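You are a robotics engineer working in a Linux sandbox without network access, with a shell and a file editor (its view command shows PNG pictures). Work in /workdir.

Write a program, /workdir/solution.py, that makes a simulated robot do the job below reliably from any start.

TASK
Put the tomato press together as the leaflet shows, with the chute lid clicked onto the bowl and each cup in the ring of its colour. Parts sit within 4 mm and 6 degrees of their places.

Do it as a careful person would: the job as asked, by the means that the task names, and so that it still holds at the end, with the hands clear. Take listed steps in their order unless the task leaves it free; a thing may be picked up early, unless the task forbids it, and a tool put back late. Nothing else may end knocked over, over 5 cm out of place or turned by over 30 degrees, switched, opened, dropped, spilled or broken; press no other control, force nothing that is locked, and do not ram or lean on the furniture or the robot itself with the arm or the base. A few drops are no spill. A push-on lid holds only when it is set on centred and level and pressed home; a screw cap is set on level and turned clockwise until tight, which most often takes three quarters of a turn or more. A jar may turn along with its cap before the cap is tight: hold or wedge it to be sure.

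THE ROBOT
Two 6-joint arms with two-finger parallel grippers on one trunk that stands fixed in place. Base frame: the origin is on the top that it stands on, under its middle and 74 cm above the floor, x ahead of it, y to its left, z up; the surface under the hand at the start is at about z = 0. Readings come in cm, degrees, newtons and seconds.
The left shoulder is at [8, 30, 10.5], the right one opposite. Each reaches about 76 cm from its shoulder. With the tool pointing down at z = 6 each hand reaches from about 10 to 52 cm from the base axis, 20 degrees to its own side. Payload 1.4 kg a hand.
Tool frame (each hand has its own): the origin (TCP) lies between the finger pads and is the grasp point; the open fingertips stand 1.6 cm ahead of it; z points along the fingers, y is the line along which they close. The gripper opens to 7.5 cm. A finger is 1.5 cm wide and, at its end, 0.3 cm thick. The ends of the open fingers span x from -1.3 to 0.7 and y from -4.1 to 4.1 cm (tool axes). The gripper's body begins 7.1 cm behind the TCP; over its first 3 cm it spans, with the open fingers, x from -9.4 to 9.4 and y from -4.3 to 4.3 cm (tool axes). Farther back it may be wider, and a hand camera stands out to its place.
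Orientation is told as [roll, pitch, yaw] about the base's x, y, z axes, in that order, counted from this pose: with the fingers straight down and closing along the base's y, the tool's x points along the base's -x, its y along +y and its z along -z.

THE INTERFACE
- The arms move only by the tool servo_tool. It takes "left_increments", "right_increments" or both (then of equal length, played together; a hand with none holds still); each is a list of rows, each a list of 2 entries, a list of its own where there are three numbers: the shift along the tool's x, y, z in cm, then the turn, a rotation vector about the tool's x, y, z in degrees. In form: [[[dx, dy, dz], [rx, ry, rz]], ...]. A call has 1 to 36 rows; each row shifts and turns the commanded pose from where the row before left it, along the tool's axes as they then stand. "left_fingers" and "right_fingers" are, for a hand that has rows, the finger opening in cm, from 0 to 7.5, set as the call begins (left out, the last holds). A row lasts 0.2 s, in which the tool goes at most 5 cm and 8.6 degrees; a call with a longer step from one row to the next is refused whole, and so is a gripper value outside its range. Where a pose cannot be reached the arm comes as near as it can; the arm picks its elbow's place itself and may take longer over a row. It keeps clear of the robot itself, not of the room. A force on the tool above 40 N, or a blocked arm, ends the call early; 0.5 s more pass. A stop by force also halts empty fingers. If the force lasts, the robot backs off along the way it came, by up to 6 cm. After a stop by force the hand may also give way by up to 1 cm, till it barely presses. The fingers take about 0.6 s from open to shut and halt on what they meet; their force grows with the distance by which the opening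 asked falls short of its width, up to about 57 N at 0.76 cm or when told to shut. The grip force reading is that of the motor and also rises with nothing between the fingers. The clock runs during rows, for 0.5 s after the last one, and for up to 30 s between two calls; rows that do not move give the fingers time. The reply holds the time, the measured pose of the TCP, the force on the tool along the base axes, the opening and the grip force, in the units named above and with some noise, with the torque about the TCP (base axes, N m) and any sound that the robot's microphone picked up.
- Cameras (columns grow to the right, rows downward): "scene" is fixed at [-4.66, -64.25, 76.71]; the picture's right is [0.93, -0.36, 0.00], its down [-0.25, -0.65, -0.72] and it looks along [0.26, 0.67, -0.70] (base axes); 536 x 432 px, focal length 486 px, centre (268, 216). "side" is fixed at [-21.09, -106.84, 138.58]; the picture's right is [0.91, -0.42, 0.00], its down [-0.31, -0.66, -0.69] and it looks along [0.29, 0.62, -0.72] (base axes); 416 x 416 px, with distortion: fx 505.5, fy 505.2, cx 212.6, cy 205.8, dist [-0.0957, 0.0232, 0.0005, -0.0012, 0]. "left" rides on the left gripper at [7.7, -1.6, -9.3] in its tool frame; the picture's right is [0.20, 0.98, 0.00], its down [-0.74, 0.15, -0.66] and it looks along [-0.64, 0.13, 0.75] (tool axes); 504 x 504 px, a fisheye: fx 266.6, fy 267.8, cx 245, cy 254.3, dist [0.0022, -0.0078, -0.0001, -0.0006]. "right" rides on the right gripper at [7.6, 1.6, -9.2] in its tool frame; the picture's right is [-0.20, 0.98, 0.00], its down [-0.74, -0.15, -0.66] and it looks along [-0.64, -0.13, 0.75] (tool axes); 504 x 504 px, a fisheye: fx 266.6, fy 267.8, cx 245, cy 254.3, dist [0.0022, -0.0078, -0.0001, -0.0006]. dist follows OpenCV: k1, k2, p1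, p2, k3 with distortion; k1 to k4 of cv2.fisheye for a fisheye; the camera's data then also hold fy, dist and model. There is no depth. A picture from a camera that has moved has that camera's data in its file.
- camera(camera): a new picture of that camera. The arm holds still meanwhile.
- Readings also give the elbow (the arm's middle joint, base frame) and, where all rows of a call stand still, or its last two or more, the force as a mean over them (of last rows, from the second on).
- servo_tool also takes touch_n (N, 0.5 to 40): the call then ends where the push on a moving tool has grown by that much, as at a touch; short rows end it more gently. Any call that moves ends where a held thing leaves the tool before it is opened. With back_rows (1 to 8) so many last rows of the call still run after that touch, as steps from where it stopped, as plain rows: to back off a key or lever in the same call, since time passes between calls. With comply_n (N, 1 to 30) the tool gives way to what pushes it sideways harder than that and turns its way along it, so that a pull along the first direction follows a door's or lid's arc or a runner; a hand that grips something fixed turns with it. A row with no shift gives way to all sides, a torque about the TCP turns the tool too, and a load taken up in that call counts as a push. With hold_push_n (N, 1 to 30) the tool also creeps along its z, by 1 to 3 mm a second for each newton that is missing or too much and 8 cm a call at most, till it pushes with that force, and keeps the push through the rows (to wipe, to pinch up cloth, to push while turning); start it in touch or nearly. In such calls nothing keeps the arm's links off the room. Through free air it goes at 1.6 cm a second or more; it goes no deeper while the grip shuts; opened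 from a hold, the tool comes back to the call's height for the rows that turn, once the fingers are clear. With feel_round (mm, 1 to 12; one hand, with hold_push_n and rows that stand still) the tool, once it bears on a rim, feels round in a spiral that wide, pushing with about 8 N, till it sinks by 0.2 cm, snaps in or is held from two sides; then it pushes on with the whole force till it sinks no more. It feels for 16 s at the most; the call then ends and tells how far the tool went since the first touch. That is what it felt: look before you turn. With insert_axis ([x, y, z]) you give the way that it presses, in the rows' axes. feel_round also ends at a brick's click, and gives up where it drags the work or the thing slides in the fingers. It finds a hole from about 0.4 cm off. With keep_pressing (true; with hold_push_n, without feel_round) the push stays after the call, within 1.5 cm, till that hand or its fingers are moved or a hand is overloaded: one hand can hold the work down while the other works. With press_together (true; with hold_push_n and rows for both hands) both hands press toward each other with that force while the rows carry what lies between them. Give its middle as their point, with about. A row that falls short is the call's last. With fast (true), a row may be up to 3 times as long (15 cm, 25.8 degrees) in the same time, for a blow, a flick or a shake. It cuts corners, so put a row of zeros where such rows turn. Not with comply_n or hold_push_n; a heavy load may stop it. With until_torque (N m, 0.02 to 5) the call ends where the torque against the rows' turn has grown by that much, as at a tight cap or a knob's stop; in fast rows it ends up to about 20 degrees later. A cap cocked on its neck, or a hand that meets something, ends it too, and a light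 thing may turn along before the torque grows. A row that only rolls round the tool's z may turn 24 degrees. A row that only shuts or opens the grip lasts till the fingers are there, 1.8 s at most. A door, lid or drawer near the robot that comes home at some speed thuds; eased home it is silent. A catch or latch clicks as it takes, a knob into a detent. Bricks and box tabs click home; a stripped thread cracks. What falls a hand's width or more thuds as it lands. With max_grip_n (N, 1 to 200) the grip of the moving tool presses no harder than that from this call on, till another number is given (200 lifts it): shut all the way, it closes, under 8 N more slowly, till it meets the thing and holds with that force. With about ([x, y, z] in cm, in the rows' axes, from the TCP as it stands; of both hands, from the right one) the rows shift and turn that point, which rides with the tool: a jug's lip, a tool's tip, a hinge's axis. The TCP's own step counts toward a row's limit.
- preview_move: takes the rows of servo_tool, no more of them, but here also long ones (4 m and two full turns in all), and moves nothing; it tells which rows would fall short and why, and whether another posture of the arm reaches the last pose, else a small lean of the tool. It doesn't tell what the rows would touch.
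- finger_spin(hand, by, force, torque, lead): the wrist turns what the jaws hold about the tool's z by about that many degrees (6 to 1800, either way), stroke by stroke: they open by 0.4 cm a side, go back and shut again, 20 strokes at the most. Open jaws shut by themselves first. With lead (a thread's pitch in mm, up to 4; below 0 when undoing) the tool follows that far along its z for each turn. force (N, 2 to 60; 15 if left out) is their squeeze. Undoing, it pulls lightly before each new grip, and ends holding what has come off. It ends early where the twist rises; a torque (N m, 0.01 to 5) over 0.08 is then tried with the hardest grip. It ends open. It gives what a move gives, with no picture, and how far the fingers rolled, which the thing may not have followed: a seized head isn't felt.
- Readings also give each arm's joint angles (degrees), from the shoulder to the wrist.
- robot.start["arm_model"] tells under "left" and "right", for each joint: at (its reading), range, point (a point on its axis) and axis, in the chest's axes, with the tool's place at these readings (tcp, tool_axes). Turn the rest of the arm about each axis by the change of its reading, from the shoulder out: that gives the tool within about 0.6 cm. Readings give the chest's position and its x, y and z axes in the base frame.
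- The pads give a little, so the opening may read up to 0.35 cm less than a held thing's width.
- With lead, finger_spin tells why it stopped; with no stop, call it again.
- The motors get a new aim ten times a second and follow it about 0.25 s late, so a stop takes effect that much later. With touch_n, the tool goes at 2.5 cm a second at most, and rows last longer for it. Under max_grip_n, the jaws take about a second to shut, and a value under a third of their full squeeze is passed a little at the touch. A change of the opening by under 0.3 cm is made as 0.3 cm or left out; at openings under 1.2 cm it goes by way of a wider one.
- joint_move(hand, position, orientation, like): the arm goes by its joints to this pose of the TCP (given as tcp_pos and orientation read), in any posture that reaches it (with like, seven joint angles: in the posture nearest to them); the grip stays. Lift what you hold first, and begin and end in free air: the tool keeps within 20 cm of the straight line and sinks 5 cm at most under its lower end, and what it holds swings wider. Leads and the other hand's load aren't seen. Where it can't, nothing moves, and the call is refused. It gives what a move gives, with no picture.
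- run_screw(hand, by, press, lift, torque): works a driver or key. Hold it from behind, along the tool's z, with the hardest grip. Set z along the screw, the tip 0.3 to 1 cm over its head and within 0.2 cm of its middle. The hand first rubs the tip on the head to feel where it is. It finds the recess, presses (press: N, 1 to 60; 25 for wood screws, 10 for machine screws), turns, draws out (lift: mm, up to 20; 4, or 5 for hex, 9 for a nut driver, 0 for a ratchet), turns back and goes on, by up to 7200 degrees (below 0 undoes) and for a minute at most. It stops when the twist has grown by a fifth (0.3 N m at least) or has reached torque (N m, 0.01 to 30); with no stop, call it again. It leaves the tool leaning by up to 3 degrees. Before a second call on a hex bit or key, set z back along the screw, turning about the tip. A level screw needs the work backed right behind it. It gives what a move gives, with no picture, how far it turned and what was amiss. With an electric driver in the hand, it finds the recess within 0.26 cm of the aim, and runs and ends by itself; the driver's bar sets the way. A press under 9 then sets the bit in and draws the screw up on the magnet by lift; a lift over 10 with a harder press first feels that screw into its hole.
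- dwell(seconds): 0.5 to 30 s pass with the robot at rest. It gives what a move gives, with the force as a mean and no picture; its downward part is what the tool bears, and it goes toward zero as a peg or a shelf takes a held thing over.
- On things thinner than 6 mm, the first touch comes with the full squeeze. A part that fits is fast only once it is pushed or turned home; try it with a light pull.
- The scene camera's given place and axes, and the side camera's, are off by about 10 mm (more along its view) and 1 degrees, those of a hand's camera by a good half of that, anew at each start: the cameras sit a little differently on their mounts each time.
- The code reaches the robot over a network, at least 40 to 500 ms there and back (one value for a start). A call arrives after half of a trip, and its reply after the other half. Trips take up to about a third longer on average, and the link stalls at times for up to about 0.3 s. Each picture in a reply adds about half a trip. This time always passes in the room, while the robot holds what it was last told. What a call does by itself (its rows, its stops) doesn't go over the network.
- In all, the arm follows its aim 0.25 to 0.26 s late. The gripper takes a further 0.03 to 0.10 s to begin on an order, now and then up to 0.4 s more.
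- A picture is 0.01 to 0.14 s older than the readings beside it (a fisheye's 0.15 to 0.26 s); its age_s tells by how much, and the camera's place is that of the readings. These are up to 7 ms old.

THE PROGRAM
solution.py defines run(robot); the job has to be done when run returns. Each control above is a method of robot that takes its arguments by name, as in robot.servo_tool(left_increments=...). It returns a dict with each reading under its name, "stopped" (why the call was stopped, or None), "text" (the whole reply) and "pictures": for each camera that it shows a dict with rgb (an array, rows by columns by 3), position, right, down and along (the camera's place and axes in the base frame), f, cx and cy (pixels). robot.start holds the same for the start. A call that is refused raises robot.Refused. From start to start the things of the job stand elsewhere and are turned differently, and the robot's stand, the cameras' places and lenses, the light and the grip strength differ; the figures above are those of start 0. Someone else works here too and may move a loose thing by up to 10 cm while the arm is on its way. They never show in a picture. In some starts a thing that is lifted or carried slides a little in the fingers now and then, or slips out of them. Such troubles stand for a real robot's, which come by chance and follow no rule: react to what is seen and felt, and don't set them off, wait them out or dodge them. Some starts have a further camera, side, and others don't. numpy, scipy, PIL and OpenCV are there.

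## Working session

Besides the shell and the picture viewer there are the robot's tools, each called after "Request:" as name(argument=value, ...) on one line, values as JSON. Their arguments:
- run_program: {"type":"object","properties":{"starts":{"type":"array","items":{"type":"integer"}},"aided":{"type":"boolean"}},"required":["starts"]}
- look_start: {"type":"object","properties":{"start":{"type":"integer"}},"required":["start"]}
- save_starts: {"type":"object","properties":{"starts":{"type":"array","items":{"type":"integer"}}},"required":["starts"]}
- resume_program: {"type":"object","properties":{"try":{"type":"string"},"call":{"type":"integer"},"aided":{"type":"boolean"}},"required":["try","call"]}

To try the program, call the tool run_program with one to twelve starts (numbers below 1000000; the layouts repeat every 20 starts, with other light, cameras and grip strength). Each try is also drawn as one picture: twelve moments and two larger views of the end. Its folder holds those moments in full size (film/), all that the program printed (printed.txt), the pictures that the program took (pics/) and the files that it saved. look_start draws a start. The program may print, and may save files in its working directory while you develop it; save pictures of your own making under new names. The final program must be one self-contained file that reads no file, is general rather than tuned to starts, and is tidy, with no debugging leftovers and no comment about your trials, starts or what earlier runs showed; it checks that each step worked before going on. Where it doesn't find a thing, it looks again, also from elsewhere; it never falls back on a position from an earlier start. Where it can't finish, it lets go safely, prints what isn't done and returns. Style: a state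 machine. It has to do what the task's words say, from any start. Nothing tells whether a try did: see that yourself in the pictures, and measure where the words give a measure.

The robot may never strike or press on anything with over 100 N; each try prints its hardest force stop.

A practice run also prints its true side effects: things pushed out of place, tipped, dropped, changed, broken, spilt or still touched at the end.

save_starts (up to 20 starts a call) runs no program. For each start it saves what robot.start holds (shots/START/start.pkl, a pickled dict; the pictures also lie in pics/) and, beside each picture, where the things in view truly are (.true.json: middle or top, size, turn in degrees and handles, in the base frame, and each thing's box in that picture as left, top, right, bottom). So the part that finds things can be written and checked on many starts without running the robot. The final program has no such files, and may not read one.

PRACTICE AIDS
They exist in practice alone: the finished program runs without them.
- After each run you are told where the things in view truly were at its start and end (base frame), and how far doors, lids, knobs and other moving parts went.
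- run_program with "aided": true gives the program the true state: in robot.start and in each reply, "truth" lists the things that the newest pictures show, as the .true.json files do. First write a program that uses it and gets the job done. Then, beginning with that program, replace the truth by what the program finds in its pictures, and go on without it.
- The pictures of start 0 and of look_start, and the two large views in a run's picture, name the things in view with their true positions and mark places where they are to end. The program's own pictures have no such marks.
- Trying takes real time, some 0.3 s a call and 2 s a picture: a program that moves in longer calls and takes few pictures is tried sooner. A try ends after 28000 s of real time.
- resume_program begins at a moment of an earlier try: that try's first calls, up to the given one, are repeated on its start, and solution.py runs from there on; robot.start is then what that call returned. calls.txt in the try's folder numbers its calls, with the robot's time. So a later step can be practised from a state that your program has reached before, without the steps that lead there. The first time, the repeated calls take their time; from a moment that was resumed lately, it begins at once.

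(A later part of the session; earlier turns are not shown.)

```bash
cd /workdir && wc -l src/*.py && cat dev/cfg.json && cat src/j_job.py
```

```text
    97 src/a_geom.py
   258 src/b_shapes.py
   206 src/c_vision.py
    84 src/d_parts.py
    98 src/e_kin.py
   181 src/f_belief.py
   272 src/g_scene.py
   143 src/h_arm.py
   297 src/i_plan.py
   499 src/j_job.py
  2135 total
{"extra":"/workdir/dev/drop.py","chance":0.6}
# ---------------------------------------------------------------- the job, as a state machine

LOOKOUTS = [(name, tucked(swing)) for name, swing in
            (("left", 15), ("right", 15), ("left", 60), ("right", 60), ("right", -35), ("left", -35))]
LOOKOUTS += [(name, np.array([swing, -2.0, 80, 84, 90, 0])) for name in SIDES for swing in (-20, 15, 50)]
IN_HAND = sigmas(0.15, 0.15, 0.15, 2, 2, 2)
TURNED = sigmas(0, 0, 0, 0, 0, 15)
SET_DOWN = sigmas(0.15, 0.15, 0.3, 1.5, 1.5, 2)
JOSTLED = sigmas(0.04, 0.04, 0.01, 0.1, 0.1, 0.3)
MOVED_AT_MOST = 14
LIGHT_PUSH = 3
CLICK_PUSHES = (12, 17, 22, 27, 32)
FEELING = [(radius, 0) for radius in (0.1, 0.2, 0.3, 0.4)]
FEELING += [(0.15, sign * turn) for turn in (0.7, 1.4, 2.1, 2.8) for sign in (1, -1)]
TRIES_A_GRIP, PATIENCE = 4, 14


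class Job:
    """Each state is a method that returns the next one."""

    def __init__(self, robot):
        self.robot, belief = robot, Belief()
        self.scene = Scene(belief)
        self.arms = {name: Arm(robot, name, belief) for name in SIDES}
        self.arm, self.view, self.plan = self.arms["right"], None, None
        self.todo, self.done, self.undone = [], [], []
        self.lookouts, self.shunned, self.setbacks = list(LOOKOUTS), [], 0

    def run(self, state):
        while state is not None:
            try:
                state = state()
            except Stopped as why:
                state = self.setback(f"the arm was stopped: {why}", self.recover)

    # What the states share

    @property
    def step(self):
        return self.todo[0]

    @property
    def part(self):
        return self.scene.things[self.step.part]

    @property
    def hold(self):
        return self.plan.hold

    @property
    def holding(self):
        return bool(self.todo) and self.part.holder is self.arm

    def setback(self, what, state):
        """Goes on with that state, unless this step has gone wrong too often."""
        print(f"{self.step.part}: {what}" if self.todo else what)
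        self.setbacks += 1
        if self.setbacks > PATIENCE + 4:
            return self.report
        return self.give_up if self.setbacks == PATIENCE else state

    def other(self, arm):
        return next(other for other in self.arms.values() if other is not arm)

    def parked(self, arm):
        """The arm waits swung outward, and the more so where the things show that the table goes on."""
        edge = max(apply(t.world, t.points)[:, 1].dot(arm.side).max() for t in self.scene.known())
        return tucked(-80 if edge > 51 else -35)

    def room(self, arm):
        """What the arm has to keep clear of once the other one is parked."""
        return Room(self.scene, arm, self.other(arm), self.parked(self.other(arm)))

    def take_arm(self, arm):
        """Parks the other arm, and works on with this one."""
        self.arm = self.other(arm)
        if np.abs(self.arm.q - self.parked(self.arm)).max() > 3:
            self.go(self.parked(self.arm))
        self.arm = arm

    def go(self, posture, opening=None):
        arm, other = self.arm, self.other(self.arm)
        room, width = Room(self.scene, arm, other, other.q), max(arm.width, opening or 0)
        way = room.route(posture, width, 2.0) or room.route(posture, width, 1.0)
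        if way is None:
            raise Stopped("there is no clear way")
        arm.travel(way, fingers=opening)

    def lift(self):
        """Raises the hand a little, or from the seat until the part in it is clear of all round the seat."""
        nested = self.holding and norm(self.off_seat(self.step)[:2, 3]) < 2
        rise = max(hover_height(self.scene, self.step) - self.height(), 2) if nested else 2
        self.arm.glide(raised(self.arm.world, rise), free=not nested)

    def look(self, watched=None, reach=28):
        """Takes a picture and follows the things near the hand in it; tells whether the watched one is there."""
        scene, arm = self.scene, self.arm
        self.view, missed = arm.look(), []
        seen = None if watched is None else scene.follow(arm, self.view, watched, unsure=True)
        for thing in scene.known():
            near = norm((thing.world - arm.world)[:3, 3]) < reach and (thing.name not in TRAYS or reach > 50)
            if near and thing is not watched and scene.follow(arm, self.view, thing) is False:
                missed.append(thing)
        for thing in missed:
            if thing.astray and scene.follow(arm, self.view, thing, unsure=True):
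                continue
            if thing.holder is None and thing.name not in TRAYS:
                scene.find(arm, self.view, thing, MOVED_AT_MOST)
        return seen

    def look_better(self, thing):
        """Looks at a thing from that posture close by which shows most of it."""
        arm, here, room = self.arm, self.arm.q, self.room(self.arm)
        postures, shown = np.array(room.detours(here, (-6, -3, 0, 5))), []
        postures = postures[room.gaps(postures, arm.width).min(1) > 1.5]
        for arm.q in postures:
            M, blockers = inv(arm.camera) @ thing.world, self.scene.blockers(arm, thing)
            shown.append(Outline(self.view, thing.solids, M, blockers).weight.sum())
        arm.q = here
        if shown:
            self.go(postures[np.argmax(shown)])
        return self.look(thing)

    def search(self, thing):
        """Looks for a thing in the last picture, from above, and from the lookouts; tells whether it was found."""
        scene, known = self.scene, thing.pose is not None
        if known and scene.find(self.arm, self.view, thing, MOVED_AT_MOST, fallen=True):
            return True
        lookouts = [(self.arm.name, facing(self.arm, thing))] if known else []
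        lookouts += [(name, posture) for name, posture in LOOKOUTS if name == self.arm.name]
        lookouts += [(name, posture) for name, posture in LOOKOUTS if name != self.arm.name and not self.holding]
        for name, posture in lookouts:
            self.take_arm(self.arms[name])
            self.go(posture)
            seen = self.look(thing if known else None, reach=60)
            if scene.find(self.arm, self.view, thing, fallen=True) or seen:
                return True
        return False

    def cheapest(self, step, start=None):
        """The best plan of either arm that has a way to the part, as it stands or if it stood at start."""
        part, stands = self.part, (self.part.pose, self.part.holder)
        if start is not None:
            part.pose, part.holder = start, None
        plans = filter(None, (best_plan(self.room(arm), step, self.shunned) for arm in self.arms.values()))
        best = next((plan for plan in sorted(plans, key=lambda plan: plan.cost) if self.room(plan.arm).route(
            plan.arm.posture_for(plan.before(part, STAND_OFF)), plan.hold.width + plan.hold.gape, 1.0)), None)
        part.pose, part.holder = stands
        return best

    def cheapest_of(self, steps, start=None):
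        """The best plan, and its step, for any of some steps that are given with what they cost later on."""
        ways = [(cost + plan.cost, (plan, step)) for cost, step in steps if (plan := self.cheapest(step, start))]
        return min(ways, key=lambda way: way[0], default=(0, None))[1]

    def stopovers(self, places, tilt, turns):
        """Steps that leave the part at these places, tilted away from a shoulder or so many degrees off that way."""
        poses = [(cost, shift(*place[:3, 3]), heading((place - arm.root)[:2, 3]) + turn)
                 for cost, place in places for turn in turns for arm in self.arms.values()]
        return [(cost, self.step.set_aside(self.scene.base, at @ self.part.resting(rot_z(turn) @ rot_y(tilt))))
                for cost, at, turn in poses]

    def over_seat(self, height, x=0.0, y=0.0, turn=0.0):
        """The tool's pose that holds the part as it is to sit, at this height over its seat."""
        seat = seat_of(self.scene, self.step) @ spin(2, self.plan.turn + turn)
        return shift(x, y, height) @ seat @ inv(self.part.pose)

    def off_seat(self, step):
        """The pose of a step's part in the axes of its seat."""
        return inv(seat_of(self.scene, step)) @ self.scene.things[step.part].world

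    def height(self):
        return self.part.world[2, 3] - seat_of(self.scene, self.step)[2, 3]

    def seated(self, step):
        off = self.off_seat(step)
        turn = abs(wrap(heading(off[:, 0]) * 360 / step.period)) * step.period / 360
        return norm(off[:2, 3]) < 0.4 and abs(off[2, 3]) < 0.45 and tilt_of(off) < 5 and turn < 5.5

    def clicked(self):
        return "snap" in self.arm.heard or "click" in self.arm.heard

    def disturbed(self):
        """The finished steps whose parts have been moved off their seats since."""
        parts = [self.scene.things[step.part] for step in self.done]
        return [step for step, part in zip(self.done, parts)
                if part.pose is None or part.holder is None and not self.seated(step)]

    def still_there(self):
        """Takes a picture of the part where it stands, and finds its turn anew; tells whether it is there."""
        if self.part.features:
            self.scene.doubt(self.part, TURNED)
        return self.look(self.part)

    def still_held(self):
        """Takes a picture; tells whether it and the fingers' opening show the part in the hand.

        A soft ring is oval in the fingers, unless something in it holds them apart."""
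        part, hold, width = self.part, self.hold, self.arm.width
        part.solids = part.shape
        if width < hold.shut + 0.1 and hold.shut:
            part.squash(part.pose[1, :3])
        seen = self.look(part)
        if hold.shut:
            return seen is not False and norm((part.pose @ self.plan.grip)[:3, 3]) < 1.2
        return 0.3 * hold.width < width < hold.width + 0.8

    def missing(self, what):
        """Goes on to seek the part."""
        self.part.holder, self.part.pose, self.part.astray = None, self.part.world, True
        return self.setback(what, self.seek)

    # The states

    def rise(self):
        """Both hands rise from the table."""
        for arm in self.arms.values():
            self.scene.fit_fingers(arm, View(self.robot.start["pictures"][arm.name]))
            tool, across = forward(arm.side, arm.q), rot_z(-arm.side * arm.q[0])[:, 1]
            lifted = pose(rot(-15 * across) @ tool[:3, :3], tool[:3, 3] + 7 * UP)
            arm.travel([inverse(arm.side, lifted), tucked(arm.q[0])])
            arm.align_aim(tucked(15))
        return self.survey

    def survey(self):
        """Looks over the table from one lookout after another, until every thing is found."""
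        scene, trays_too = self.scene, len(LOOKOUTS) - len(self.lookouts) < 4
        missing = [thing for thing in scene.things.values() if thing.pose is None]
        if not self.lookouts or not any(trays_too or thing.name not in TRAYS for thing in missing):
            return self.begin
        name, posture = self.lookouts.pop(0)
        self.arm = self.arms[name]
        if self.other(self.arm).q[0] > 30 or self.other(self.arm).q[1] > -20:
            self.other(self.arm).travel([tucked(15)])
        self.arm.travel([posture])
        self.view = self.arm.look()
        scene.fit_fingers(self.arm, self.view)
        for thing in scene.known():
            scene.follow(self.arm, self.view, thing)
        for thing in missing:
            scene.find(self.arm, self.view, thing)
        return self.survey

    def begin(self):
        """Lays the steps out for the base as it was found."""
        self.todo, self.lookouts = leaflet_steps(math.copysign(1, self.scene.red_side)), None
        if self.scene.base.pose is None:
            print("The base of the press was not found.")
            return self.report
        return self.choose

    def choose(self):
        """Picks the next step, and the arm and the grip for it."""
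        again = self.disturbed()
        self.done = [step for step in self.done if step not in again]
        self.todo = again + [step for step in self.todo if not step.aside]
        if self.todo and self.part.pose is None:
            self.part.astray = True
        if self.scene.astray():
            return self.seek
        if not self.todo:
            return self.finish
        self.plan = self.cheapest(self.step)
        return self.reach if self.plan else self.setback("no grip takes it from where it is to its seat", self.relay)

    def seek(self):
        """Seeks the things that aren't where they were thought to be; with a part in the hand, only the base."""
        base = self.scene.base
        for thing in [base] if self.holding else self.scene.astray():
            if thing.astray and not self.search(thing):
                print(f"The {thing.name} was not found.")
                thing.astray = False
                if thing is not base:
                    thing.pose = thing.holder = None
                if thing is base or self.todo and thing is self.part:
                    return self.give_up
        return self.carry if self.holding else self.choose

    def relay(self):
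        """Finds a pose on the table by way of which the part can get to its seat.

        A part that has fallen over may have to be let go leaning, or first be laid down another way round."""
        step, part, base = self.step, self.part, self.scene.base
        upright = tilt_of(part.world) < 35 or not part.lying_tilts()
        onward = [(plan.cost, place) for place in free_places(self.scene, part, 5)
                  if (plan := self.cheapest(step, place))]
        stands = [(cost, step.set_aside(base, place, step.period if upright else 10)) for cost, place in onward]
        way = self.cheapest_of(stands)
        if not way and not upright:
            leans = self.stopovers(onward[:3], part.safe_lean(), [0])
            lying = min(part.lying_tilts(), key=lambda tilt: abs(tilt - tilt_of(part.world)))
            way = self.cheapest_of(leans)
            for _, lay in self.stopovers(onward[:3], lying, [0, 50, -50, 100, -100]):
                if not way and (plan := self.cheapest(lay)) and self.cheapest_of(leans[:2], seat_of(self.scene, lay)):
                    way = plan, lay
        if not way:
            return self.give_up
        self.plan, aside = way
        self.todo.insert(0, aside)
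        return self.reach

    def reach(self):
        """Goes to the part, and sees from close by whether the grip still suits it."""
        arm, part = self.plan.arm, self.part
        self.take_arm(arm)
        self.go(arm.posture_for(self.plan.before(part, STAND_OFF)), self.hold.width + self.hold.gape)
        seen = self.still_there()
        if seen is None:
            seen = self.look_better(part)
        if not seen:
            return self.missing("it isn't where it was")
        step = dataclasses.replace(self.step, holds=[self.hold])
        self.plan = best_plan(self.room(arm), step, self.shunned, arm.world)
        if self.plan is None:
            return self.setback("this hand can't take it as it stands", self.choose)
        way = gap(arm.world, self.plan.before(part, STAND_OFF))
        if norm(way[:3]) > 2.5 or norm(way[3:]) > 15:
            self.go(arm.posture_for(self.plan.before(part, STAND_OFF)))
        return self.grasp

    def grasp(self):
        """Lowers the fingers over the part, shuts them and lifts it."""
        step, arm, part, plan, hold = self.step, self.arm, self.part, self.plan, self.hold
        arm.glide(plan.before(part, 1.2), speed=1)
        if self.still_there() is False:
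            return self.missing("it isn't where it was")
        arm.settle(plan.before(part, 0.6), np.zeros(3), 0.15, tries=4)
        arm.glide(plan.on(part), free=False)
        if norm((arm.world - plan.on(part))[:3, 3]) > 0.9:
            arm.glide(plan.before(part, STAND_OFF), free=False)
            self.shunned.append(plan.grip)
            return self.setback("the fingers met it", self.reach)
        arm.settle(plan.on(part), np.zeros(3), 0.12, tries=2)
        arm.set_fingers(hold.shut)
        self.scene.put(part, arm, part.world, IN_HAND)
        arm.weight, arm.weight_at = step.weight, apply(part.pose, part.middle)
        self.lift()
        arm.heard = ""
        return self.carry if self.still_held() else self.lost

    def carry(self):
        """Takes the part to over its seat."""
        plan, planned = plan_as_held(self.room(self.arm), self.step, self.plan), self.part.pose
        if plan is None:
            return self.setback("as it is held, it can't be set on its seat", self.set_down)
        self.plan, seat = plan, seat_of(self.scene, self.step)
        self.go(self.arm.posture_for(self.over_seat(hover_height(self.scene, self.step))))
        if not self.still_held():
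            return self.lost
        if self.scene.base.astray or norm((seat_of(self.scene, self.step) - seat)[:3, 3]) > 3:
            return self.setback("the base has been moved", self.seek)
        slid = gap(planned, self.part.pose)
        if norm(slid[:3]) > 0.8 or norm(slid[3:]) > 8:
            return self.setback("it slid in the fingers", self.carry)
        return self.enter

    def enter(self):
        """Brings the part to just over its narrow fit, looks once more, and centres it."""
        step, arm, foot = self.step, self.arm, self.part.pose[:3, 3]
        if self.height() > step.entry + 3.5:
            arm.settle(self.over_seat(hover_height(self.scene, step) - 1), foot, 0.3)
        arm.glide(self.over_seat(step.entry + 0.8), speed=0.8)
        seat = seat_of(self.scene, step)
        if not self.still_held():
            return self.lost
        if self.scene.base.astray or norm((seat_of(self.scene, step) - seat)[:3, 3]) > 1.5:
            self.lift()
            return self.setback("the base has been moved", self.seek)
        arm.settle(self.over_seat(step.entry + 0.5), self.part.pose[:3, 3], 0.08)
        arm.heard = ""
        return self.lower

    def lower(self):
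        """Lowers the part with a light push, first into its narrow fit and then down to its seat."""
        step, drop = self.step, self.plan.drop
        for goal in sorted({max(step.entry - 1.2, drop), drop}, reverse=True):
            for push in (0, LIGHT_PUSH):
                if self.height() > goal + (0.25 if push else 0.1):
                    self.arm.glide(self.over_seat(goal), speed=0.4, free=False, push=push)
            if self.height() > goal + 0.5:
                return self.feel
        return self.press if step.clicks else self.release

    def feel(self):
        """The part bears on a rim: under a light push it is led round and turned until it sinks."""
        height = self.height()
        for radius, turn in FEELING:
            if turn and not self.step.play:
                break
            self.arm.glide(*(self.over_seat(height - 0.3, *rot_z(a)[:2, 0] * radius, turn * self.step.play)
                             for a in np.linspace(0, 360, 8)), free=False, push=LIGHT_PUSH)
            if self.height() < height - 0.3:
                self.scene.belief.turn(self.part, -(turn + 0.6 * np.sign(turn)) * self.step.play, 2)
                return self.lower
        return self.setback("it doesn't go onto its seat", self.recover)

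    def press(self):
        """Pushes straight down, harder each time, until the part clicks."""
        arm, tool = self.arm, self.over_seat(0)
        for push in CLICK_PUSHES:
            if not self.clicked():
                arm.glide(tool, free=False, push=push)
        arm.glide(arm.world, free=False)
        return self.release if self.clicked() else self.setback("it didn't click", self.recover)

    def release(self):
        """Opens the fingers and draws them off the part."""
        step, arm, part, scene = self.step, self.arm, self.part, self.scene
        away, turn = part.world[:3, :3] @ self.plan.away, heading(self.off_seat(step)[:, 0])
        rise = max(hover_height(scene, step) - self.height() - self.hold.depth - 3, 1)
        arm.set_fingers(self.hold.width + 0.8)
        arm.weight = 0
        scene.put(part, None if step.aside else scene.base, seat_of(scene, step) @ pose(rot_z(turn)), SET_DOWN)
        if 4 < tilt_of(part.world) < 35 and step.aside:
            scene.put(part, None, part.stood_up(), STANDING)
        scene.doubt(scene.things[step.host], JOSTLED)
        off = shift(*away * (self.hold.depth + 0.5)) @ arm.world
        with contextlib.suppress(Stopped):
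            arm.glide(off, raised(off, rise), speed=0.8, free=False)
        return self.check

    def check(self):
        """Sees whether the part sits on its seat."""
        if not (self.look(self.part) or self.look_better(self.part)):
            return self.missing("it isn't to be seen on its seat")
        if not self.step.aside:
            if not (self.clicked() if self.step.clicks else self.seated(self.step)):
                self.shunned.append(self.plan.grip)
                return self.setback("it doesn't sit right", self.choose)
            self.done.append(self.step)
            self.setbacks = 0
        self.todo.pop(0)
        self.shunned = []
        return self.choose

    def lost(self):
        """The part is not in the fingers: it has fallen onto its seat, or onto the table."""
        part, arm = self.part, self.arm
        if norm(self.off_seat(self.step)[:2, 3]) < 1.5:
            return self.setback("it left the fingers over its seat", self.release)
        self.scene.put(part, None, part.stood_up(), STANDING)
        arm.weight = 0
        arm.set_fingers(self.hold.width + self.hold.gape)
        self.look()
        return self.missing("it isn't in the fingers")

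    def set_down(self):
        """Finds a free place on which the part can be set down, upright or else as it is held."""
        part, places = self.part, free_places(self.scene, self.part, 8)
        if self.step.aside and len(self.todo) > 1:
            self.todo.pop(0)
        for place in places + [shift(*place[:3, 3]) @ part.resting(part.world[:3, :3]) for place in places]:
            aside = self.step.set_aside(self.scene.base, place)
            if plan_as_held(self.room(self.arm), aside, self.plan):
                self.todo.insert(0, aside)
                return self.carry
        return self.report

    def recover(self):
        """The hand rises, looks, and takes the step up again; what keeps going wrong is tried with another grip."""
        with contextlib.suppress(Stopped):
            self.lift()
        if self.lookouts is not None:
            return self.survey
        if not self.holding:
            self.look()
            self.shunned += [self.plan.grip] if self.plan else []
            return self.choose
        if not self.still_held():
            return self.lost
        if self.setbacks % TRIES_A_GRIP:
            return self.carry
        self.shunned.append(self.plan.grip)
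        return self.set_down

    def give_up(self):
        """Leaves the rest undone; a part that is held is set down first."""
        state = self.set_down() if self.holding else self.finish
        kept = 1 if state == self.carry else 0
        self.todo, self.undone = self.todo[:kept], self.undone + self.todo[kept:]
        return state

    def finish(self):
        """Both hands go clear, and a last look shows whether all is still in its place."""
        self.take_arm(self.arm)
        self.go(facing(self.arm, self.scene.base))
        self.look(reach=60)
        if not self.undone and (self.scene.astray() or self.disturbed()):
            return self.setback("Something has been moved.", self.choose)
        return self.report

    def report(self):
        left = [step.part for step in self.undone + self.todo if not step.aside]
        print("Not put in place: " + ", ".join(left) + "." if left else "The press is put together.")


def run(robot):
    job = Job(robot)
    job.run(job.rise)
```

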